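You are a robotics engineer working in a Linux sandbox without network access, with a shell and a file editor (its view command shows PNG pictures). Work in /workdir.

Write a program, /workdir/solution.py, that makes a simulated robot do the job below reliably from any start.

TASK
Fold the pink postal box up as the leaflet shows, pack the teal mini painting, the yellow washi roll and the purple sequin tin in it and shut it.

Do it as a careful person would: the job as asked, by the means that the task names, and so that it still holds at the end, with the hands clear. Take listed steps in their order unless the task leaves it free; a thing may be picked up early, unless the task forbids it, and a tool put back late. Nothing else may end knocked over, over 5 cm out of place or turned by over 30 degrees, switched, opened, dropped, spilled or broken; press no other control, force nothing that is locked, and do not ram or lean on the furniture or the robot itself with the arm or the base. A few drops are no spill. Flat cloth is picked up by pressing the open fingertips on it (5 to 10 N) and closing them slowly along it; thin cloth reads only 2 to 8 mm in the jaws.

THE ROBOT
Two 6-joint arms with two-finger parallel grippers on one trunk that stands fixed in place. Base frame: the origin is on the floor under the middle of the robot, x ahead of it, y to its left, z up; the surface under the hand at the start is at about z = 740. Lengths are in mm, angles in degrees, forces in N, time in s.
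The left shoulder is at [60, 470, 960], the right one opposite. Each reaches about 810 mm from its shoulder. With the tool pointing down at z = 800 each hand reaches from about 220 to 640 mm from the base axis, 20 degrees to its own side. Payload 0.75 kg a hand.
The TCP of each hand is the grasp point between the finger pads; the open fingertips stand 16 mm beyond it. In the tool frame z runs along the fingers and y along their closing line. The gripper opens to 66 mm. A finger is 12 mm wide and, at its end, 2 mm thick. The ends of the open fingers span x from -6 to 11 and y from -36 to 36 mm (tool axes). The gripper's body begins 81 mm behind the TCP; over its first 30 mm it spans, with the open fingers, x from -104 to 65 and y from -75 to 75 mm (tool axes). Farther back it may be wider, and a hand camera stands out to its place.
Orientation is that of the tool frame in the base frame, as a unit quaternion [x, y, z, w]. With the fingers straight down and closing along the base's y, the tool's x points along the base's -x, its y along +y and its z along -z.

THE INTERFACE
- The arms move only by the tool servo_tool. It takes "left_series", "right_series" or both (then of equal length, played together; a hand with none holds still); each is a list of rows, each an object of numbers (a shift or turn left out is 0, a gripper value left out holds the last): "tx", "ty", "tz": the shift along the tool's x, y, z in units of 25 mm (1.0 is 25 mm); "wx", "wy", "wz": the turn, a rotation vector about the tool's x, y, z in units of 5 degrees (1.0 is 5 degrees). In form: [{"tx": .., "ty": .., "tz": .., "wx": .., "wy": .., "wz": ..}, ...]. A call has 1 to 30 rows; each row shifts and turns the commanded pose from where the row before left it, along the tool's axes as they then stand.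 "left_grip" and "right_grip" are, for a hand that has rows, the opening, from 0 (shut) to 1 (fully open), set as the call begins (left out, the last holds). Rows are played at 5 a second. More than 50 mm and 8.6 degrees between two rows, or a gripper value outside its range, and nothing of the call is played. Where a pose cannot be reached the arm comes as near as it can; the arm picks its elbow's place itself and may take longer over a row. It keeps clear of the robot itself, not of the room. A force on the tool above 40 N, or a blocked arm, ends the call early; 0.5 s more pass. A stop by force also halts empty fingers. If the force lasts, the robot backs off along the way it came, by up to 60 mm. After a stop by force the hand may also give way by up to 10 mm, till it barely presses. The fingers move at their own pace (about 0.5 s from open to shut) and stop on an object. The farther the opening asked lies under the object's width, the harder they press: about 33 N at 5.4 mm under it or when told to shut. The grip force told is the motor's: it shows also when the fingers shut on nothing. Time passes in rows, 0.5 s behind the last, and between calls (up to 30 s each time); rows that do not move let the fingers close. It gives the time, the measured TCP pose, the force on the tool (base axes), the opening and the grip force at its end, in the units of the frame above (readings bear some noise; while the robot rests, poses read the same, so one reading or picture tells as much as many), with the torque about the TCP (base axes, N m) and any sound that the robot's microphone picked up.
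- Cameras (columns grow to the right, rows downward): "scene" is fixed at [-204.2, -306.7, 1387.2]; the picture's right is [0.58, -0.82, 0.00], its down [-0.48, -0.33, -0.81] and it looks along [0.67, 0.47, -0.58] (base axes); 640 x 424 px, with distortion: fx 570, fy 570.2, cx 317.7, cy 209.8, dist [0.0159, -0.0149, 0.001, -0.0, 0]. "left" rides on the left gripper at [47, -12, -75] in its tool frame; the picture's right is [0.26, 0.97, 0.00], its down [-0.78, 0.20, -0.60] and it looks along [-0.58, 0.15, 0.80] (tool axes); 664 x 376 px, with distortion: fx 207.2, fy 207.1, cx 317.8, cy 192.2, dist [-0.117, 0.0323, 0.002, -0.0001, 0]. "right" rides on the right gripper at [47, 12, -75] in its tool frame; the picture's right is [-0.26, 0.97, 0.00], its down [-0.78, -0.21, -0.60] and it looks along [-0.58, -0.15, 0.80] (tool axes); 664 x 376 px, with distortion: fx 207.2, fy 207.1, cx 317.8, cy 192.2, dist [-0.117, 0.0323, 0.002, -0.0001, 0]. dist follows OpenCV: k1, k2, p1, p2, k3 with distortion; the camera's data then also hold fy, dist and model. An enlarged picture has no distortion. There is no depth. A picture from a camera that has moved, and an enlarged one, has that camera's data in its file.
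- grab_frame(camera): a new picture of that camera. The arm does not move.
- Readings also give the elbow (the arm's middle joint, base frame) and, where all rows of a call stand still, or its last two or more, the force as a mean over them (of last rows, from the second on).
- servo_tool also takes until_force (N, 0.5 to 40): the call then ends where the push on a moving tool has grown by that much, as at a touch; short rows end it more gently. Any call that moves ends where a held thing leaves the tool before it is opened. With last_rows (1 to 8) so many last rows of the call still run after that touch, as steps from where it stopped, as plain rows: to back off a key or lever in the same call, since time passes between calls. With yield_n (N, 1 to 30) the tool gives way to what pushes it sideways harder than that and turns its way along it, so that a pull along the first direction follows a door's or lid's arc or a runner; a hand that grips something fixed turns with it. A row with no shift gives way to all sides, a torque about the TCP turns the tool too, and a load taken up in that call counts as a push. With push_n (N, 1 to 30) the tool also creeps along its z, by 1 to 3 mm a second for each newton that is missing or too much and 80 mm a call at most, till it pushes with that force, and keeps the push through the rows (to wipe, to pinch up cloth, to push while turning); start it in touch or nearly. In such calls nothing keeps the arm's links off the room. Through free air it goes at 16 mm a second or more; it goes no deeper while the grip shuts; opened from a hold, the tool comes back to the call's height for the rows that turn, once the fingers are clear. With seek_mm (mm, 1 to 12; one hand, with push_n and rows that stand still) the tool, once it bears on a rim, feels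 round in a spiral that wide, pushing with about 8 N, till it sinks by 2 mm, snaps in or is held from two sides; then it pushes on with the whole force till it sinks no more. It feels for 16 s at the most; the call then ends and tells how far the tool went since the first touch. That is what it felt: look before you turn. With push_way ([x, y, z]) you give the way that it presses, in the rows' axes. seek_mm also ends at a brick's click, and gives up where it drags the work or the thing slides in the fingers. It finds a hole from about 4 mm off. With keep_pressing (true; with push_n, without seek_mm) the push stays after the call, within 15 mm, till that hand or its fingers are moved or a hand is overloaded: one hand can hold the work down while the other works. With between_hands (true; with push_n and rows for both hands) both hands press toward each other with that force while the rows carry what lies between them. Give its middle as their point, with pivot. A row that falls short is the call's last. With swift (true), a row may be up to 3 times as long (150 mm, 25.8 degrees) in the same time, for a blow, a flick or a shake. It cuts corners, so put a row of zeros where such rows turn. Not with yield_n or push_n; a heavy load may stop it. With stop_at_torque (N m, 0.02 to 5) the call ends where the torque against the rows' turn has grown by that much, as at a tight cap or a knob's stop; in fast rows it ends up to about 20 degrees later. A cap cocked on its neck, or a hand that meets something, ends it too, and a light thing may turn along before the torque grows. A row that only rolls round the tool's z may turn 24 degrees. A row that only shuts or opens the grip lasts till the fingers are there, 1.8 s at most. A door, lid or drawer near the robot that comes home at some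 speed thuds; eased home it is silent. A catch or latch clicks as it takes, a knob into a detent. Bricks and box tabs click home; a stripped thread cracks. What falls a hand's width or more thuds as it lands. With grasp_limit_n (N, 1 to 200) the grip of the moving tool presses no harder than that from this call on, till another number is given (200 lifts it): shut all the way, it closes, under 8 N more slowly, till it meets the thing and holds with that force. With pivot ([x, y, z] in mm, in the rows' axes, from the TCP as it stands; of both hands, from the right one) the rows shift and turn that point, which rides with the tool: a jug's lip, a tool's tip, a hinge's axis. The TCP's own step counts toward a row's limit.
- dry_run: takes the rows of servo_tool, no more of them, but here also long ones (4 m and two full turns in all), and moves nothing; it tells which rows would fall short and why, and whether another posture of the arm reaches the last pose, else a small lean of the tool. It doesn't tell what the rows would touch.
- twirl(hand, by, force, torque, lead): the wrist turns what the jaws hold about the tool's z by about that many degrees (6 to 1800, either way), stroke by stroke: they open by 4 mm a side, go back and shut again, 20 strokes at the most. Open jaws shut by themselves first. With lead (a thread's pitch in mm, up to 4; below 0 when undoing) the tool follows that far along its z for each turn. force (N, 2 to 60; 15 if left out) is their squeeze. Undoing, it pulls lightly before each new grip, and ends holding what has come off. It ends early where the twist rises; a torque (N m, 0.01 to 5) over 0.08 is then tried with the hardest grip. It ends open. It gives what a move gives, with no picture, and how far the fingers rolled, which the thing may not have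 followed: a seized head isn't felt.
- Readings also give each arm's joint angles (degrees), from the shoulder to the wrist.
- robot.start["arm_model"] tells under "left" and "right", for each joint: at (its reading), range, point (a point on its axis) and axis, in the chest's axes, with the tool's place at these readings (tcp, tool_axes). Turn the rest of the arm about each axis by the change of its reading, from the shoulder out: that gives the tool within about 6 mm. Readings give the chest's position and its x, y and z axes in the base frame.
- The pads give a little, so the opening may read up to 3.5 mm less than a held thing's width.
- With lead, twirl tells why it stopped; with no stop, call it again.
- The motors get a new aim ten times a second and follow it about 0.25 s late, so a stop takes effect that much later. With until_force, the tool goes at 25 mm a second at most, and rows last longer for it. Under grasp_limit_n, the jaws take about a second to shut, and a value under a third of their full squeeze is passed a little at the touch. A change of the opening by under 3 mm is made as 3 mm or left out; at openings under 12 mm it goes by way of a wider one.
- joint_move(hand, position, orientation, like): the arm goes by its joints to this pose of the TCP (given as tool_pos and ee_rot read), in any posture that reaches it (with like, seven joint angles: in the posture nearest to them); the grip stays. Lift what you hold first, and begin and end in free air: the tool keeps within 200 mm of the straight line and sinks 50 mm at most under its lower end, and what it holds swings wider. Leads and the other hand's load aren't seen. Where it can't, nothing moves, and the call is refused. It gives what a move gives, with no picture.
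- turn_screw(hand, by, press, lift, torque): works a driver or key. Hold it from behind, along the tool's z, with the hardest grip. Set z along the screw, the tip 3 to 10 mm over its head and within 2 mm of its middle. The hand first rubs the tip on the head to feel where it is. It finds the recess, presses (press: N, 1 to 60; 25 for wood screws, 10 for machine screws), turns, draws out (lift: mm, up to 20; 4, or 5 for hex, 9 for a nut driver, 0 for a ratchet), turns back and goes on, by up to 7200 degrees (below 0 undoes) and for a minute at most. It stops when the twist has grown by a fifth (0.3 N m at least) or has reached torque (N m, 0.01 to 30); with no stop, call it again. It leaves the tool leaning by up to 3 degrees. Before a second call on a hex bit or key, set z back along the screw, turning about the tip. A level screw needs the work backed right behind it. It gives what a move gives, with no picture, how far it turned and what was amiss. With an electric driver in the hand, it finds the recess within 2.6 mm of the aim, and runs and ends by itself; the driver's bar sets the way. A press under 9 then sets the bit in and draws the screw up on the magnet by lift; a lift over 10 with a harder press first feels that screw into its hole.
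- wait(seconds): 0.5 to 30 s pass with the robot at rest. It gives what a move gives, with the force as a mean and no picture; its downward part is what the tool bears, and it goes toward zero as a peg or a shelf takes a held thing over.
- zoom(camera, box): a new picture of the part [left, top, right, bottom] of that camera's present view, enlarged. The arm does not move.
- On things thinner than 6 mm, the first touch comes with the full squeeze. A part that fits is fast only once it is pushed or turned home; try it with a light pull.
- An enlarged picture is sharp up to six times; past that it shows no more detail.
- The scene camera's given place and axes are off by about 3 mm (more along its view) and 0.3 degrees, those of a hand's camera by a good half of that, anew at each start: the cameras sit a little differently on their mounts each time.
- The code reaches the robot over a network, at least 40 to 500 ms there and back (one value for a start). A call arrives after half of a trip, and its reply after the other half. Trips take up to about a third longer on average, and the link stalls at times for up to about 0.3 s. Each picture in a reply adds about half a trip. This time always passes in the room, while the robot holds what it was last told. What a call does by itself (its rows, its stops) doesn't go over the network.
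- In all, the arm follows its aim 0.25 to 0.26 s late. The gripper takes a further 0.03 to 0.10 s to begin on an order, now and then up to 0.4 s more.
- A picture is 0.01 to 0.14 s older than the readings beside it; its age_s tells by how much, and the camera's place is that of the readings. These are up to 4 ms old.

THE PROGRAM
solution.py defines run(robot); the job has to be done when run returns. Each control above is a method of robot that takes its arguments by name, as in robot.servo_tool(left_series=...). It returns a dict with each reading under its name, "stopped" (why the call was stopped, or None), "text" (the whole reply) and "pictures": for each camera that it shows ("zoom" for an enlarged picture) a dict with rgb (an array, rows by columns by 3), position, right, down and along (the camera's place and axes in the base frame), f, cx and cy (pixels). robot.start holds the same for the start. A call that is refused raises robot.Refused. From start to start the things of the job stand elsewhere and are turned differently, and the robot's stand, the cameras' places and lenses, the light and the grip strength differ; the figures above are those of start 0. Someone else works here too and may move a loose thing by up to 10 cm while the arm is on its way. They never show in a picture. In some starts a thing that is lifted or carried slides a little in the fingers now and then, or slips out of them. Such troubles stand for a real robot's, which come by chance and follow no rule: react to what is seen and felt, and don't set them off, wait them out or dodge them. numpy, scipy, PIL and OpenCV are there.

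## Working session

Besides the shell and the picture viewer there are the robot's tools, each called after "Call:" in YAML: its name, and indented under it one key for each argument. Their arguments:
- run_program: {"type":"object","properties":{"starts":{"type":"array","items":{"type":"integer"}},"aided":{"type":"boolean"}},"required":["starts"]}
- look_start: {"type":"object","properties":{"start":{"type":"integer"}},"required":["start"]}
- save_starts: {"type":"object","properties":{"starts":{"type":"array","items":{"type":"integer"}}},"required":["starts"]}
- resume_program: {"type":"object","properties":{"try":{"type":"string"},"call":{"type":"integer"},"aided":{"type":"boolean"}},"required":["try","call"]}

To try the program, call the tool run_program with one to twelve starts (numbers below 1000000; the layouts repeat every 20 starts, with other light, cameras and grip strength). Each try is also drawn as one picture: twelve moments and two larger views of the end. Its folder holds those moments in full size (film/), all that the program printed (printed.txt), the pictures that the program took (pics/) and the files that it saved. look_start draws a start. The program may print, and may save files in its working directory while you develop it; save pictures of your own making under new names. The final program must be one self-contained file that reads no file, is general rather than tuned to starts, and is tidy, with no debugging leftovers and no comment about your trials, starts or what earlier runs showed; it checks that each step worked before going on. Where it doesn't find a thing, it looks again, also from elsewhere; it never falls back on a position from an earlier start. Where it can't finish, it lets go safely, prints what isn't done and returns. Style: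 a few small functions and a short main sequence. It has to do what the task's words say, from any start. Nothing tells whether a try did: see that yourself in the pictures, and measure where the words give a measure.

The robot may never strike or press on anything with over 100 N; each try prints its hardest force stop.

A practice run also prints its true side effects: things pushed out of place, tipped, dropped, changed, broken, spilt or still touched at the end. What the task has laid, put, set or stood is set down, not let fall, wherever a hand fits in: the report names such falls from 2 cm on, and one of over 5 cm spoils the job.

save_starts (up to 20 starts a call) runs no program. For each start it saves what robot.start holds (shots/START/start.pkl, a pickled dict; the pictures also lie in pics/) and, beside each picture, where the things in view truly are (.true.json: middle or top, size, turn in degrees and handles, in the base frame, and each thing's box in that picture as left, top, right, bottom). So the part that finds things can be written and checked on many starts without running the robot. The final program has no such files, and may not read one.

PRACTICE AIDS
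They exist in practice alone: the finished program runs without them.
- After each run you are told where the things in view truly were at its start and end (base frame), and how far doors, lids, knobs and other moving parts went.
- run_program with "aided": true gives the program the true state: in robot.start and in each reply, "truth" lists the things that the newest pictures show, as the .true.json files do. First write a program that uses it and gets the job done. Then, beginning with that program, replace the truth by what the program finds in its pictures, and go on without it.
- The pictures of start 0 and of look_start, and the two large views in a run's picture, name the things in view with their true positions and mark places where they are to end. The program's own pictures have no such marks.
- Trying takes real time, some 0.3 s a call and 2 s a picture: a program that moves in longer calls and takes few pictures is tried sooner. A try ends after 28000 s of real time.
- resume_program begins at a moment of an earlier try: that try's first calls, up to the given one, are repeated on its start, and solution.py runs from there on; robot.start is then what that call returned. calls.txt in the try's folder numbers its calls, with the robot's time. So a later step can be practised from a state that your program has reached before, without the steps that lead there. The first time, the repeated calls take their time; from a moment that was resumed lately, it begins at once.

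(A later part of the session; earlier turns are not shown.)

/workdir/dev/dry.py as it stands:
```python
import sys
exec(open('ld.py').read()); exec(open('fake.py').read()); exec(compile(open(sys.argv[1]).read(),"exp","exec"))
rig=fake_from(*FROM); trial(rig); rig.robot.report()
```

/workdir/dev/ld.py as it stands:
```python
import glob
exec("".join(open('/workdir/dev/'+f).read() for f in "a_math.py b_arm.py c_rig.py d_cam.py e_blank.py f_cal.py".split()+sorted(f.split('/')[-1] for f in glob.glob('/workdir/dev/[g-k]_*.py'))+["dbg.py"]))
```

```bash
cd /workdir/runs; for s in 0 2 5; do echo "=== $s"; awk '/^STEP 8/{p=1} /^FAILED.*step 8/{if(p){print; exit}} p' 078_start$s/log.txt | cut -c1-200 | head -40; done
```

```text
=== 0
STEP 8 roll_front call 183 clock 420.6
[184] roll_front:1065 R w65.9 f10,6,3 | box=401,246,750,0,0
[185] roll_front:1065 R w65.9 f2,2,-8 | 
[186] look_over:689 L w23.8 f0,-1,-9 | 
[189]   LOOK [403.1 241.9  -0.4] err [ 0.4 -0.3  0. ] F=-1(-0) T=1(+1) I=0(+0)
[191] take_far_side:970 L w35.8 f-12,0,1 | 
[192] take_far_side:970 L w35.8 f2,0,5 | 
[193] take_far_side:971 L w35.8 f4,-0,5 | 
[194] take_far_side:972 L w1.8 f14,-1,-0 | 
[195] raise_front:1006 R w0.0 f-9,-9,4 e-4,-3,-3 | 
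[196] raise_front:1007 L w1.8 f-0,-0,-8 e1,2,-4 | box=405,248,782,0,16 Sf=68
[197] raise_front:1008 R w0.0 f-11,-16,6 e2,-5,-1 | box=407,255,781,-1,16
[198] raise_front:1010 L w1.8 f3,1,5 R w0.0 f-13,-15,2 | box=402,247,750,-1,1 Sf=88
[199] raise_front:1014 L w1.8 f-14,9,4 e2,3,-1 R w0.0 f12,8,-6 e3,3,2 | box=415,77,749,-1,0 painting=416,-171,756,-5,0 tin=371,-213,748,-35,0
[200] raise_front:1015 L w1.8 f5,1,13 | 
[201] raise_front:1017 R w65.9 f2,2,4 e2,1,4 | 
[202] curl_front:1038 R w65.9 f3,3,5 e-1,3,4 | 
[203] curl_front:1040 R w56.8 f-12,-13,3 | painting=416,-173,755,-4,12
[204] curl_front:1040 R w44.9 f-12,-15,3 | eff=83
[205] curl_front:1040 R w32.9 f-12,-18,3 | 
[206] curl_front:1040 R w21.8 f-12,-18,2 | 
[207] curl_front:1040 R w18.9 f-12,-20,3 | eff=80
[208] latch_front:1049 R w31.9 f-2,-4,4 | 
[209] latch_front:1050 R w0.0 f7,10,-7 | Sn=84 efn=92
FAILED [209] step 8 roll_front:1072/latch_front:1053 the doubled front wall is not in the right hand
=== 2
STEP 8 roll_front call 161 clock 391.8
[162] roll_front:1065 R w66.0 f11,6,3 | 
[163] roll_front:1065 R w66.0 f2,2,-8 | 
[164] look_over:689 L w24.0 f-2,-1,-8 e-1,3,4 | 
[167]   LOOK [428.8 241.1  -0.8] err [ 0. -0.  0.] F=-0(+0) T=0(+0) I=1(+0)
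[169] spot_things:803 R w66.0 f-8,-11,-4 | 
[171] spot_things:805 R w66.0 f10,4,5 | 
[172] spot_things:803 R w66.0 f-17,-21,-9 | 
[174] spot_things:805 R w66.0 f10,4,5 | 
[175] take_far_side:970 L w36.0 f4,1,5 | 
[176] take_far_side:971 L w36.0 f2,1,4 | 
[177] take_far_side:972 L w2.0 f18,-2,-6 | 
[178] raise_front:1006 R w0.0 f-10,-10,5 e-2,-4,-4 | 
[179] raise_front:1007 L w2.0 f-2,0,-8 e-2,3,0 | box=430,244,785,0,17 Sf=66
[180] raise_front:1008 R w0.0 f-11,-14,6 | box=431,249,785,-1,17
[181] raise_front:1010 L w2.0 f4,1,4 e2,5,1 R w0.0 f-15,-16,3 | box=431,245,751,0,1 Sf=87 F=42 T=10 I=10
[182] raise_front:1014 L w2.0 f-14,9,2 e-1,5,-2 R w0.0 f11,7,-7 e4,3,-2 | box=394,94,763,1,8 Sn=87 F=28 T=3 I=3 B=4
[183] raise_front:1015 L w2.0 f-2,2,8 e-3,4,-8 | box=391,95,757,0,7 B=7
[184] raise_front:1017 R w65.6 f2,0,5 e7,1,3 | F=41 T=5
[185] curl_front:1038 R w66.0 f-0,-4,11 e4,3,12 | box=392,105,749,-1,0 efn=94 eff=92 F=90 T=51 I=10 B=0
[186] curl_front:1040 R w56.8 f-14,-22,24 e5,5,24 | eff=90 T=68 I=-5
[187] curl_front:1040 R w44.4 f-3,-5,4 e6,11,37 | efn=91 F=88 I=-1 stopped in row 3 (right hand): the force on the tool passed its limit 
FAILED [187] step 8 roll_front:1071/curl_front:1040 stopped in row 3 (right hand): the force on the tool passed its limit at 40 N (the readings are from after the
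=== 5
STEP 8 roll_front call 158 clock 409.8
[159] roll_front:1065 R w65.9 f10,6,4 | 
[160] roll_front:1065 R w65.9 f0,1,-8 | 
[161] look_over:689 L w23.9 f1,-1,-7 | 
[164]   LOOK [420.1 266.5  -0.1] err [ 0.1 -0.  -0. ] F=-0(-0) T=1(+1) I=-0(-0)
[166] take_far_side:970 L w35.8 f2,0,4 | 
[167] take_far_side:971 L w35.8 f3,-0,4 | 
[168] take_far_side:972 L w2.0 f15,-1,-5 | box=418,267,751,0,1
[169] raise_front:1006 R w0.0 f-10,-10,5 e-4,-2,-8 | 
[170] raise_front:1007 L w2.0 f-1,0,-8 e-2,1,-4 | box=419,268,785,0,16 Sn=87 Sf=67
[171] raise_front:1008 R w0.0 f-14,-17,5 e3,-3,-1 | box=421,275,784,0,16
[172] raise_front:1010 L w2.0 f3,2,4 R w0.0 f-16,-20,3 | box=419,269,751,0,1 Sf=87 F=44 T=10 I=9
[173] raise_front:1014 L w2.0 f-6,4,2 R w0.0 f10,10,-6 | box=367,125,752,0,1 F=48 T=8
[174] raise_front:1015 L w2.0 f-6,5,10 e-3,2,-5 | box=365,127,749,0,0 I=7
[175] raise_front:1017 R w65.8 f2,3,4 e4,3,4 | eff=87 F=61
[176] curl_front:1038 R w65.9 f-1,-6,7 e7,-0,7 | efn=96 eff=92 F=90 T=73 I=15
[177] curl_front:1040 R w55.7 f-10,-18,6 e6,0,7 | eff=94 T=77 I=30
[178] curl_front:1040 R w44.7 f6,11,4 e5,2,8 | box=365,129,749,-1,0 efn=94 T=80 I=46 stopped in row 3 (right hand): the held thing left the tool; the comma
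[179] curl_front:1040 L w2.0 f-4,6,11 e-3,3,-5 R w44.1 f5,5,7 e5,1,7 | 
[180] curl_front:1040 R w33.2 f-9,-17,5 | efn=90 eff=90 I=69
[181] curl_front:1040 R w21.6 f-6,-12,-0 | Sf=89 T=85 I=81 stopped in row 3 (right hand): the held thing left the tool; the comma
[182] curl_front:1040 L w2.0 f-5,4,8 e-3,3,-5 R w21.6 f-9,-20,4 | 
[183] curl_front:1040 R w19.9 f-8,-18,2 e-0,3,3 | box=365,127,749,0,0 I=83
[184] latch_front:1049 R w32.1 f4,12,5 | Sn=89 T=82 I=85
[185] latch_front:1050 R w8.3 f4,9,-8 e-1,-2,-9 | T=73 I=107
[186] latch_front:1054 R w8.8 f-6,-15,20 | box=364,125,749,0,0
[187] latch_front:1056 R w23.8 f-2,-5,-7 e-3,-2,-6 | I=105
[188] latch_front:1057 R w23.8 f3,5,-5 e-1,-3,-10 | 
[189] latch_front:1059 R w0.0 f2,7,7 | 
[190] latch_front:1060 R w0.1 f-4,-8,1 | T=88 I=92 heard: click, click stopped in row 10 (right hand): the force on the tool passed its limit
FAILED [190] step 8 roll_front:1072/latch_front:1060 stopped in row 10 (right hand): the force on the tool passed its limit at 40 N (the readings are from after th
```

View /workdir/runs/078_start2/sheet.png

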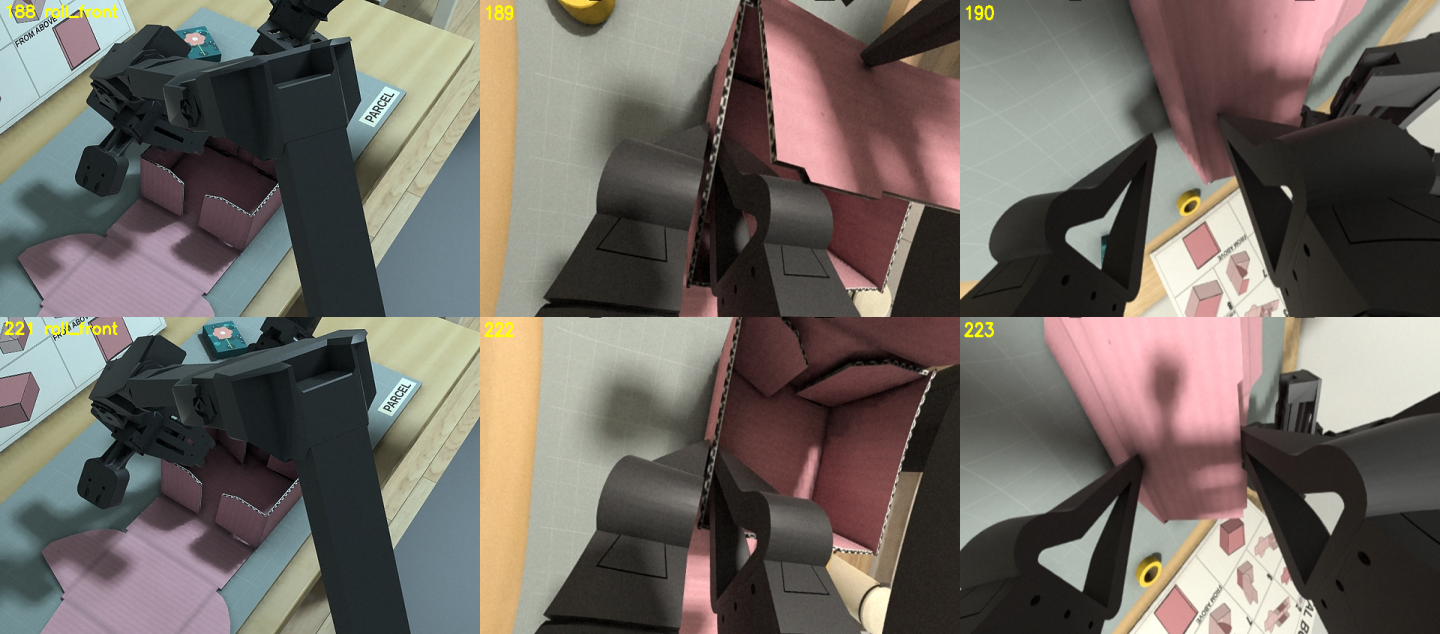

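```bash
cd /workdir/runs; for s in 078_start1 078_start17 078_start19 075_start8 075_start6 075_start2 075_start17; do echo "=== $s"; grep -E "latch_front|raise_front:101[045]" $s/log.txt | cut -c1-150 | head -12; done; grep -h -B1 -A3 "lift_side.*left the tool" 078_start0/log.txt 078_start19/log.txt | cut -c1-170 | head -20
```

```text
=== 078_start1
[176] raise_front:1010 L w1.9 f2,1,5 R w0.0 f-13,-16,2 e3,-3,-1 | box=403,240,750,0,1 Sf=88 F=43 T=10 I=9
[177] raise_front:1014 L w1.9 f-13,10,3 R w0.0 f11,8,-6 e4,1,1 | box=400,62,750,0,0 F=47 T=8
[178] raise_front:1015 L w1.9 f7,-4,11 | I=7
[188] latch_front:1049 R w33.0 f-4,-2,8 e-2,7,7 | 
[189] latch_front:1050 R w8.2 f1,5,-7 e-1,-0,-3 | box=399,62,750,0,0 T=70 I=110
[190] latch_front:1054 R w8.8 f2,6,17 | T=80 I=100 heard: click, click
[191] latch_front:1056 R w24.0 f4,7,-7 e-2,-2,-4 | Sn=91
[192] latch_front:1057 R w24.0 f7,14,-5 e-3,-0,-5 | 
=== 078_start17
[176] raise_front:1010 L w1.9 f2,3,6 R w0.0 f-14,-16,3 | box=390,251,750,0,1 Sf=88 F=43 T=10 I=9
[177] raise_front:1014 L w1.9 f-13,11,7 R w0.0 f11,8,-7 e3,1,1 | box=397,69,750,0,0 F=47 T=7 I=7
[178] raise_front:1015 L w1.9 f8,-2,15 | 
[187] latch_front:1049 R w32.9 f-3,-2,9 e-0,6,7 | 
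[188] latch_front:1050 R w8.1 f2,5,-6 | box=397,67,749,1,0 T=70 I=110
[189] latch_front:1054 R w8.9 f-6,-9,19 | T=81 I=100 heard: click, click
[190] latch_front:1056 R w23.7 f7,14,-7 e-4,-0,-4 | 
[191] latch_front:1057 R w23.7 f10,17,-4 e-1,-0,-4 | 
=== 078_start19
[197] raise_front:1010 L w1.9 f3,3,7 R w0.0 f-13,-17,1 | box=396,273,750,0,0 Sf=88 F=43 T=10 I=9
[198] raise_front:1014 L w1.9 f-12,8,4 R w0.0 f11,9,-7 | box=393,86,749,0,0 F=47 T=7 I=7
[199] raise_front:1015 L w1.9 f8,-2,16 | 
[209] latch_front:1049 R w32.9 f0,6,8 e-0,6,6 | 
[210] latch_front:1050 R w8.1 f0,-2,-9 e1,-1,-4 | box=393,85,750,0,1 T=69 I=111
[211] latch_front:1054 R w9.0 f4,8,16 | T=80 I=100 heard: click, click
[212] latch_front:1056 R w23.9 f-2,-2,-8 e-2,-2,-6 | Sn=91
[213] latch_front:1057 R w23.9 f-0,-2,-8 e-1,0,-6 | 
=== 075_start8
[185] latch_front:1035 R w30.2 f-8,-17,5 e-1,3,3 | 
[186] latch_front:1037 R w30.2 f-1,1,7 e1,6,8 | 
[187] latch_front:1037 R w31.0 f1,6,5 e0,6,5 | 
[188] latch_front:1038 R w8.2 f-5,-6,12 e1,-1,4 | box=393,71,749,0,0 T=69 I=111
[189] latch_front:1042 R w24.1 f2,4,6 | T=72 I=101
[190] latch_front:1044 R w24.1 f11,19,-4 e-2,-3,-7 | F=79 T=53 I=58
[191] latch_front:1045 R w24.1 f2,5,-4 | 
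[192] latch_front:1045 | 
[193] latch_front:1045 R w0.0 f-10,-18,-1 | efn=86 eff=86 F=51
[194] latch_front:1047 R w0.0 f1,4,6 | I=61
[195] latch_front:1047 R w0.0 f-3,-5,12 e-0,2,4 | 
[196] latch_front:1047 R w0.0 f2,6,20 e-0,2,4 | I=64
=== 075_start6
[190] latch_front:1035 R w30.4 f-4,-5,5 e-1,4,2 | 
[191] latch_front:1037 R w30.7 f3,8,7 e-0,7,6 | 
[192] latch_front:1037 R w31.5 f-4,-8,6 e-0,6,6 | 
[193] latch_front:1038 R w8.2 f0,2,13 e1,-0,4 | box=390,71,749,1,0 T=70 I=110
[194] latch_front:1042 R w24.2 f1,3,6 | 
[195] latch_front:1044 R w24.2 f9,18,-5 e-0,-0,-5 | 
[196] latch_front:1045 R w24.2 f6,12,-3 | 
[197] latch_front:1045 | 
[198] latch_front:1045 R w8.2 f-22,-29,1 e-14,0,-7 | box=395,73,759,4,8 Sf=91 T=67 B=3
[199] latch_front:1047 R w0.0 f-6,-11,-1 e6,-4,2 | box=396,74,750,4,0 Sf=86 efn=86 eff=85 F=54 T=51 I=62 B=0 stopped in row 2 (right hand): the held t
FAILED [199] step 8 roll_front:1066/latch_front:1047 stopped in row 2 (right hand): the held thing left the tool; the commanded pose is now the measur
=== 075_start2
[193] latch_front:1035 R w30.8 f-1,-0,5 e1,5,6 | I=78
[194] latch_front:1037 R w31.2 f3,7,6 e0,4,7 | I=83
[195] latch_front:1037 R w31.2 f-2,-0,6 e-0,4,7 | 
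[196] latch_front:1038 R w8.0 f-4,-4,12 e1,0,6 | box=396,67,749,0,0 T=69 I=111
[197] latch_front:1042 R w24.4 f-6,-10,6 | T=72 I=102
[198] latch_front:1044 R w24.0 f10,17,-5 e0,-2,-5 | efn=87 F=65 T=50 I=59
[199] latch_front:1045 R w24.0 f9,17,-3 | eff=87
[200] latch_front:1045 | F=63 I=61
[201] latch_front:1045 R w0.0 f-12,-19,0 e-1,3,-2 | box=394,66,749,0,0 F=51 I=58
[202] latch_front:1047 R w0.0 f2,5,7 | efn=85 eff=85 F=48 T=52 I=64
[203] latch_front:1047 R w0.0 f3,4,15 e1,4,6 | efn=88 eff=88
[204] latch_front:1047 R w0.0 f0,1,21 e1,2,6 | efn=86 eff=86
=== 075_start17
[187] latch_front:1035 R w30.0 f-1,-0,5 e-2,6,4 | 
[188] latch_front:1037 R w30.7 f2,8,9 e-1,8,9 | 
[189] latch_front:1037 R w30.3 f-0,3,7 e-1,8,9 | 
[190] latch_front:1038 R w8.1 f-12,-17,12 e0,1,7 | T=70 I=110
[191] latch_front:1042 R w24.1 f-8,-13,5 | 
[192] latch_front:1044 R w24.1 f10,16,-3 e-3,-1,-4 | 
[193] latch_front:1045 R w24.1 f9,16,-2 | 
[194] latch_front:1045 | 
[195] latch_front:1045 R w6.7 f-21,-27,3 e-10,0,-6 | box=405,71,759,7,7 ebf=82 T=67 I=102 B=3
[196] latch_front:1047 R w0.0 f1,2,0 e5,-4,-0 | box=400,75,749,2,0 efn=86 eff=86 F=54 T=52 I=61 B=0 stopped in row 2 (right hand): the held thing left
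FAILED [196] step 8 roll_front:1066/latch_front:1047 stopped in row 2 (right hand): the held thing left the tool; the commanded pose is now the measur
[73] lift_side:864 L w64.1 f-5,0,13 | 
[74] lift_side:866 L w36.4 f-3,-1,0 e5,1,-11 | box=405,243,753,1,2 Sf=10 ebf=6 B=-2 stopped in row 18 (left hand): the held thing left the tool; the comma
FAILED [74] step 1 start_sides:1392/start_side:900/lift_side:866 stopped in row 18 (left hand): the held thing left the tool; the commanded pose is now the measured one
[78] let_go:1373 L w42.6 f-3,-0,0 e5,1,-12 | box=402,243,752,1,1
[79] let_go:1373 L w42.6 f10,-3,-8 | box=373,244,774,1,15 ebf=3
[80] let_go:1374 L w42.6 f2,1,-8 | box=379,245,750,1,0 Sf=8 ebf=1
--
[72] lift_side:864 L w64.2 f4,0,25 | box=408,273,749,-1,0
[73] lift_side:866 L w41.2 f4,-1,-1 e-4,0,-6 | box=405,275,754,0,2 Sn=14 ebn=6 B=-5 L=3 tin=496,103,756,-150,0 stopped in row 20 (left hand): the held thing left the tool
FAILED [73] step 1 start_sides:1392/start_side:900/lift_side:866 stopped in row 20 (left hand): the held thing left the tool; the commanded pose is now the measured one
[77] let_go:1373 L w47.4 f3,-0,0 e-4,0,-6 | box=407,275,753,0,2
[78] let_go:1373 L w47.4 f-10,3,2 e-3,1,-3 | box=435,272,771,-4,14 tin=508,101,756,-140,0
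[79] let_go:1374 L w47.4 f0,0,-8 e-1,1,-5 | box=418,277,750,-1,0 Sn=11 ebn=1 B=0 L=-0
```

```bash
cd /workdir/src; cat dry.py dryall.sh zfake.py ld.py | head -120
```

```text
exec(open('ld.py').read())
exec(open('zfake.py').read())
Arm.lag = lambda s, q, lean: np.zeros(6)
Arm.learn_lag = lambda s, b: None
STIFFNESS = STIFFNESS * 1e3; ERROR_MEAN=ERROR_MEAN*0
Rig.check_width=lambda *a: None
Rig.picture=Rig.view=lambda *a: None
def look(rig,*loose): pass
def spot_things(rig,names): return {n:W[n][:3].copy() for n in names}
def fit_thing(views,name,middle): return W[name].copy() if middle[2]<765 else V(*middle,0)
def spot_thing(rig,views,name): return W[name][:3]
_carry=carry
def carry(rig,hand,name,grasp,goal,height):
    _carry(rig,hand,name,grasp,goal,height); d=turn_of(goal[1]@grasp[1].T)[2]; W[name]=V(*goal[0][:2],756,W[name][3]+d)
    INFO.append("%s%s t%.0f/%.0f>%d,%d"%(hand[0].upper(),name[0],np.degrees(np.arccos(-grasp[1][2,2])),np.degrees(np.arcsin(grasp[1][2,1])),*goal[0][:2]))
_rp=way_to_roll
def way_to_roll(rig):
    r=_rp(rig); INFO.append("ears %s roll %s"%(rig.box.spot[:2],r[-1])); return r
for s in map(int,sys.argv[1:]):
    T=true_things(s); b=T["pink postal box"]; W={n:V(*t["centre"],t["yaw"]) for n in THINGS for t in [T.get(n) or true_things(s,"right").get(n) or true_things(s+20)[n]]}; INFO=[]
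    robot=FakeRobot(); robot.home=b["centre"]; robot.start["pictures"]=shot(s)["pictures"]; rig=Rig(robot); rig.box=rig.home=Box((*b["centre"][:2],b["yaw"]))
    for h in REST: rig.swing(h,REST[h])
    try:
        for step,*d in STEPS[1:]: step(rig,*d)
        let_go(rig)
    except Failed as e: INFO.append("FAILED %s %s"%(step.__name__,e))
    print(s,rig.home.spot,*INFO); print("    ","; ".join("%s %s %d"%(at,k,x) for (at,k),x in robot.log.items() if x<-1.5),"| t",int(robot.t))
(python3 dry.py ${1:-0 1 2 3 4 5 6 7 8 9} > /tmp/d1 2>&1 &  python3 dry.py ${2:-10 11 12 13 14 15 16 17 18 19} > /tmp/d2 2>&1; wait); cat /tmp/d1 /tmp/d2
"""Offline kinematic stand-in for the robot: joint limits, table, trunk and hand-to-hand clearance."""
import sys, traceback
from scipy.spatial import cKDTree
def cuboid(xr, yr, dr, n=10):
    g = np.array(np.meshgrid(*[np.linspace(a, b, max(2, int(abs(b - a) / n) + 1)) for a, b in (xr, yr, dr)], indexing="ij")).reshape(3, -1).T
    on = np.any([(g[:, i] == r[0]) | (g[:, i] == r[1]) for i, r in enumerate((xr, yr, dr))], axis=0)
    return g[on] * V(1, 1, -1)
BODY = np.vstack([cuboid((-30, 30), (-76, 76), (88, 118)), cuboid((30, 64), (-30, 30), (88, 108)), cuboid((-114, -40), (-30, 30), (112, 155)), cuboid((-33, 33), (-33, 33), (118, 250))])
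def hand_cloud(w):
    f = [(x, s * (w / 2 + o), -d) for d in np.arange(0, 88, 6.0) for x in (max(-26, -6 - d * .32), 0, min(26, 9 + d * .28)) for o in (0, min(28, 2 + d * .42)) for s in (1, -1)]
    return np.vstack([f, BODY])
def arm_cloud(h, q, w):
    e, wr, p, R = links(h, q); c = hand_cloud(w) @ R.T + p + TIP * R[:, 2]
    d = unit(wr - e); a = unit(np.cross(d, Z)); b = np.cross(d, a)
    return np.vstack([c, [e + t * (wr - e) + 38 * (cos(k) * a + sin(k) * b) for t in np.linspace(0, 1, 16) for k in range(0, 360, 45)]])
class FakeRobot:
    Refused = RuntimeError
    def __init__(s, q=None):
        s.q = q or {h: inverse(h, *REST[h]) for h in SHOULDER}; s.w = dict.fromkeys(SHOULDER, 66.0); s.n = 0; s.cmd = {h: forward(h, s.q[h]) for h in SHOULDER}; s.start = s.reply(); s.log = {}; s.t = 0; s.shut = 2.0
    def reply(s):
        r = {"stopped": None, "text": "heard: click, click"}
        for h in SHOULDER:
            p, R = forward(h, s.q[h]); q = s.q[h] * (V(-1, 1, 1, -1, 1, -1) if h == "left" else 1)
            r.update({h + "_tool_pos": p, h + "_ee_rot": Rotation.from_matrix(R).as_quat(), h + "_joint angles": np.insert(q, 2, 0), h + "_width": s.w[h], h + "_contact_force": [0, 0, 0], h + "_grip_force": 0})
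        return r
    def where(s):
        f = [f for f in traceback.extract_stack()[:-2] if f.name not in ("play", "follow", "bend", "take", "release", "hold_down", "move", "travel", "grip", "servo_tool", "joint_move", "<module>", "work", "check", "settle", "call")]
        return "/".join("%s:%d" % (x.name, x.lineno) for x in f[-1:])
    def check(s, before):
        c = {h: arm_cloud(h, s.q[h], s.w[h]) for h in SHOULDER}
        v = {"hands": cKDTree(c["left"]).query(c["right"], distance_upper_bound=60)[0].min() - 12}
        for h in SHOULDER:
            if np.allclose(before[h], s.q[h]): continue
            m = np.r_[s.q[h] - JOINT_LOW, JOINT_HIGH - s.q[h], s.q[h][2] - 14]
            v["%s j%d" % (h, [1, 2, 3, 4, 5, 6, 1, 2, 3, 4, 5, 6, 3][m.argmin()])] = m.min() - 8
            v[h + " table"] = c[h][60:, 2].min() - 750
            v[h + " jump"] = 30 - np.abs(s.q[h] - before[h]).max()
            v[h + " deck"] = np.maximum(c[h][:, 0] - 185, c[h][:, 2] - 835).min() - 10
            v[h + " leaflet"] = (s.home[0] + 180 + 0.6 * (c[h][:, 2] - 740) - c[h][:, 0]).min(); v[h + " wall"] = s.home[1] + 600 - c[h][:, 1].max()
        bad = {k: x for k, x in v.items() if x < 0}
        if bad:
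            at = s.where()
            for k, x in bad.items(): s.log[at, k] = min(x, s.log.get((at, k), 0))
    def servo_tool(s, **k):
        s.n += 1
        for h in SHOULDER:
            if h + "_grip" in k: s.w[h] = max({7: 64, 15: 42}.get(k.get("grasp_limit_n"), 2), 66 * k[h + "_grip"])
        n = max(len(k.get(h + "_series", [])) for h in SHOULDER); s.t += n / 5 + .9
        for i in range(n):
            before = dict(s.q)
            for h in SHOULDER:
                if h + "_series" in k:
                    r = k[h + "_series"][i]; p, R = s.cmd[h]
                    s.cmd[h] = p + R @ V(*[25 * r.get(a, 0) for a in ("tx", "ty", "tz")]), R @ turn([5 * r.get(a, 0) for a in ("wx", "wy", "wz")])
                    s.q[h] = inverse(h, *s.cmd[h], s.q[h])
            if i % 2 == (n - 1) % 2: s.check(before)
        return s.reply()
    def joint_move(s, hand, position, orientation, like=None):
        s.cmd[hand] = V(*position), Rotation.from_quat(orientation).as_matrix(); s.q[hand] = inverse(hand, *s.cmd[hand]); return s.reply()
    def wait(s, seconds): s.t += seconds; return s.reply()
    def report(s):
        for (at, k), x in s.log.items(): print("   !", at, k, round(x))
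        print("   calls", s.n, "time %.0f" % s.t)
import glob, pickle, json, time, sys, os
for _f in sorted(glob.glob('/workdir/src/[a-m]_*.py')): exec(compile(open(_f).read(), _f, "exec"))
np.set_printoptions(precision=1, suppress=True, linewidth=200)
def true_things(s,cam="scene"):
    d=json.load(open(glob.glob('/workdir/shots/%d/pics/*%s.true.json'%(s,cam))[0])); return {t["name"]:t for t in (d if isinstance(d,list) else d['things'])}
def shot(s): return pickle.load(open('/workdir/shots/%d/start.pkl'%s,'rb'))
def tile(ims,n,w=480):
    ims=[cv2.resize(i,(w,int(w*.62)),interpolation=cv2.INTER_AREA) for i in ims]; ims+=[ims[0]*0]*(-len(ims)%n)
    return np.vstack([np.hstack(ims[i:i+n]) for i in range(0,len(ims),n)])
def painted(v):
    im=np.ascontiguousarray(v.rgb[...,::-1])//2
    im[v.maps["card"]>0]=(200,120,255); im[v.maps["card"]==0]=0
    for n,c in (("teal mini painting",(255,255,0)),("yellow washi roll",(0,255,255)),("purple sequin tin",(255,0,90))): im[v.maps[n]>0]=c
    return im
```

```bash
cd /workdir/runs; for s in 0 19 1 17; do echo "== $s"; grep -E "lift_side:8(5[4-9]|6[0-9])" 078_start$s/log.txt | grep -v FAILED | sed -E 's/lift_side:8//; s/\| .*(stopped).*/| SLIP/; s/\| (box=[^ ]*)?.*(S[nf]=[0-9]*).*/\1 \2/; s/\| (box=[^ ]*).*/\1/; s/\[[0-9]*\] //; s/ L / /' | tr '\n' ';' | sed 's/;54 /\n54 /g; s/;55 /\n55 /g' | cut -c1-330; echo; done
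```

```text
== 0
56 w65.9 f3,-1,6 | ;57 w65.9 f2,0,11 | ;59 w65.9 f-10,5,4 box=427,243,749,0,0;61 w65.2 f1,-3,14 | ;64 w63.8 f1,-2,14 | ;66 w63.7 f-12,3,7 box=432,243,750,0,0 Sn=53;68 w63.4 f-14,4,6 | ;56 w65.8 f-4,2,4 | ;57 w65.2 f-17,6,8 | ;59 w65.9 f17,-2,1 box=398,243,749,1,0;61 w65.7 f10,-2,15 | ;64 w64.1 f-5,0,13 | ;66 w36.4 f-3,-1,0 e5,1,

== 19
56 w66.0 f3,-1,5 | ;57 w66.0 f2,-2,8 | ;59 w66.0 f17,-2,2 box=365,293,749,0,0;61 w65.7 f-0,0,16 | ;64 w64.2 f8,-1,11 box=363,293,749,1,0;66 w63.5 f-1,-1,13 box=361,293,750,1,0 Sf=53;68 w63.5 f0,1,12 | ;56 w65.7 f3,-0,7 | ;57 w65.7 f-6,4,10 | ;59 w66.0 f-10,3,5 e4,-1,2 box=410,272,749,-1,0;61 w65.4 f-1,0,7 | ;64 w64.2 f4,0,25 box

== 1
56 w66.0 f2,-2,5 | ;57 w66.0 f-7,6,7 | ;59 w66.0 f-10,7,7 box=414,174,749,-1,0;61 w65.6 f1,-4,13 | ;64 w63.9 f2,-1,9 | ;66 w63.4 f-13,5,8 box=417,175,750,-1,0 Sn=53;68 w63.2 f-13,6,8 | ;56 w66.0 f3,-1,4 | ;57 w65.5 f-15,5,9 | ;59 w66.0 f17,-3,-1 box=395,241,749,1,0;61 w65.6 f5,1,12 | ;64 w64.3 f-5,3,15  Sf=0;66 w63.6 f1,-1,10 bo

== 17
56 w65.9 f2,-1,5 | ;57 w65.5 f7,-3,10 | ;59 w65.9 f17,-5,0 box=344,183,749,0,0;61 w65.9 f8,-3,14 | ;64 w64.0 f-0,2,10 | ;66 w63.6 f0,0,11 box=341,183,750,1,0 Sf=54;68 w63.3 f2,-0,10 | ;56 w65.9 f3,-2,5 | ;57 w65.9 f-2,1,11 | ;59 w65.9 f-8,4,3 e4,-2,1 box=404,242,750,-1,0;61 w65.1 f0,-3,11 | ;64 w64.0 f5,-6,13 | ;66 w63.6 f-11,3,
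```

```bash
cd /workdir/runs; for s in 078_start{0,19,1,17,2,5} 075_start{2,6,8,17}; do grep -E "lift_side:8[0-9][0-9] " $s/log.txt | grep -v FAILED | python3 -c "
import sys,re
rows=[l for l in sys.stdin]; first=re.search(r':(\d+)',rows[0]).group(1); out=''
for l in rows:
    k=re.search(r':(\d+)',l).group(1)
    if k==first: out+='\n$s '
    w=re.search(r'w([\d.]+) f(\S+)',l); s=re.search(r'S[nf]=\d\d',l)
    out+=' %s:%s'%(w.group(1),w.group(2).split(',')[2])+(' '+s.group() if s else '')+(' SLIP' if 'stopped' in l else '')
print(out.strip())"; done
```

```text
078_start0  65.9:6 65.9:11 65.9:4 65.2:14 63.8:14 63.7:7 Sn=53 63.4:6 65.9:-6 Sn=28 65.9:-8 Sn=24
078_start0  65.8:4 65.2:8 65.9:1 65.7:15 64.1:13 36.4:0 Sf=10 SLIP
078_start0  65.5:4 65.0:9 65.8:-1 65.4:17 65.2:14 62.6:11 Sf=63 62.6:10 65.9:-8 Sf=31 65.9:-8
078_start19  66.0:5 66.0:8 66.0:2 65.7:16 64.2:11 63.5:13 Sf=53 63.5:12 65.7:-8 Sf=26 66.0:-9 Sf=24
078_start19  65.7:7 65.7:10 66.0:5 65.4:7 64.2:25 41.2:-1 Sn=14 SLIP
078_start19  66.0:6 66.0:17 66.0:4 66.0:14 65.4:20 62.3:8 Sn=64 62.0:8 65.7:-4 Sn=31 66.0:-8
078_start1  66.0:5 66.0:7 66.0:7 65.6:13 63.9:9 63.4:8 Sn=53 63.2:8 65.8:-6 Sn=31 66.0:-7 Sn=24
078_start1  66.0:4 65.5:9 66.0:-1 65.6:12 64.3:15 63.6:10 Sf=53 63.4:9 66.0:-7 Sf=28 66.0:-7 Sf=24
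078_start17  65.9:5 65.5:10 65.9:0 65.9:14 64.0:10 63.6:11 Sf=54 63.3:10 65.9:-8 Sf=28 65.9:-8 Sf=26
078_start17  65.9:5 65.9:11 65.9:3 65.1:11 64.0:13 63.6:6 Sn=52 63.3:8 65.9:-6 Sn=29 65.9:-8 Sn=25
078_start2  66.0:6 66.0:12 66.0:4 65.2:12 64.0:11 63.6:8 Sn=54 63.6:8 66.0:-8 Sn=26 66.0:1
078_start2  65.6:4 65.2:6 65.6:-2 64.8:17 64.0:14 63.6:9 Sf=53 63.2:9 66.0:-7 Sf=26 66.0:-9 Sf=24
078_start5  65.9:6 65.9:10 65.9:4 65.2:12 64.0:12 63.8:6 Sn=53 63.4:3 65.9:-6 Sn=26 65.9:-2
078_start5  65.9:4 65.9:4 65.9:-1 65.8:14 64.3:9 63.6:15 Sf=54 63.3:12 65.9:-7 Sf=27 65.9:-8 Sf=25
075_start2  66.0:5 66.0:14 66.0:4 65.6:16 64.0:24 63.6:5 Sn=53 63.6:6 66.0:-7 Sn=25 66.0:1
075_start2  65.6:4 65.2:6 66.0:-3 64.8:18 64.0:16 63.6:11 Sf=54 63.2:11 66.0:-8 Sf=26 66.0:-9
075_start6  65.9:6 65.9:13 65.9:6 65.3:14 64.0:18 63.7:8 Sn=53 63.4:9 65.9:-6 Sn=26 65.9:2
075_start6  65.9:4 65.8:7 65.9:-4 65.8:15 63.8:17 63.7:11 Sf=54 63.4:8 65.9:-7 Sf=27 65.9:-9
075_start8  65.9:5 65.9:22 65.9:4 65.0:12 63.8:14 63.6:7 Sn=53 63.5:8 65.9:-6 Sn=28 65.9:-7 Sn=25
075_start8  65.9:4 65.4:9 65.9:-0 65.5:16 64.0:16 63.6:10 Sf=53 63.3:11 65.9:-6 Sf=26 65.9:-8 Sf=24
075_start17  65.9:4 65.9:8 65.9:0 65.9:16 64.4:10 63.6:12 Sf=53 63.3:10 65.9:-8 Sf=30 65.9:-8 Sf=26
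075_start17  65.9:6 65.9:9 65.9:3 65.1:11 64.0:15 63.6:8 Sn=53 63.3:8 65.9:-7 Sn=29 65.9:-8 Sn=25
```

```bash
cd /workdir/runs; for s in 1 19; do grep -B5 -A2 -E "FAILED.*step 1[456]" 078_start$s/log.txt | cut -c1-190; done; grep -h -E "THING" 078_start*/log.txt | awk '{print $4,$5,$(NF-4),$(NF-3),$(NF-2),$(NF-1),$NF}' | tail -12; tail -12 078_start1/printed.txt | cut -c1-300; ls 078_start1 078_start1/film | head -40
```

```text
[344]   THING yellow washi roll [278.  -19.6 756.5  -0.6] err [-0.3  0.9  0.5] -53
[345] aim_at:1283 L w65.6 f1,-4,5 | 
[346]   THING yellow washi roll [278.1 -20.3 756.1  -4.4] err [-0.1  0.3  0.1] -56
[347] carry:1294 L w65.6 f0,-3,4 | roll=272,40,756,52,0
[348] carry:1295 L w0.3 f-0,0,4 | 
FAILED [348] step 15 yellow washi roll pack:1354/carry:1296 the yellow washi roll is not in the left hand
[352] let_go:1373 L w24.5 f1,-3,2 | 
[353] let_go:1373 L w24.5 f-0,1,-7 e-0,1,-4 | 
[315]   THING teal mini painting [470.8 -45.5 757.3  74. ] err [-1.   1.5  1.3] 0
[316] aim_at:1283 R w66.0 f3,4,4 | 
[317]   THING teal mini painting [472.6 -46.3 757.3  74.2] err [0.7 0.7 1.3] 0
[318] carry:1294 R w66.0 f-12,-13,4 | painting=419,-30,756,-106,0
[319] carry:1295 R w0.0 f-4,-3,3 e2,3,3 | 
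FAILED [319] step 14 teal mini painting pack:1358/carry:1296 the teal mini painting is not in the right hand
[323] let_go:1373 L w35.6 f2,0,2 | 
[324] let_go:1373 L w35.6 f2,1,-7 | 
mini painting err [-0.2 2.8 -0.1] -1
mini painting err [-0.1 1.9 -1.1] 0
mini painting err [-1.1 -0.3 -1.5] 0
washi roll [ 0.2 1.9 -0.2] -20
washi roll [ 0.7 1.2 -1.2] -20
washi roll [ 2. 0.6 -2.3] 22
washi roll 1.2 2.8 -1. ] 24
washi roll [ 1.8 1.7 -3.1] 58
washi roll [ 0.6 -1.3 -1.7] -78
sequin tin [-0.3 1.7 -1. ] -42
sequin tin [ 1.2 0.1 -3.6] -82
sequin tin [ 2.4 0.5 -4.4] -82
FAILED [348] step 15 yellow washi roll pack:1354/carry:1296 the yellow washi roll is not in the left hand
DONE
steps 0:0 1:43 2:91 3:106 4:118 5:128 6:139 7:149 8:161 9:195 10:220 11:238 12:257 13:277 14:287 15:323 16:374 17:407 END call 434 real 1043 s
078_start1:
calls.txt
film
film.png
log.txt
looks.pkl
pics
printed.txt
sheet.png
solution.py
states.pkl

078_start1/film:
00_0s.png
01_37s.png
02_90s.png
03_126s.png
04_190s.png
05_285s.png
06_403s.png
07_547s.png
08_728s.png
09_823s.png
10_923s.png
11_1029s.png
```

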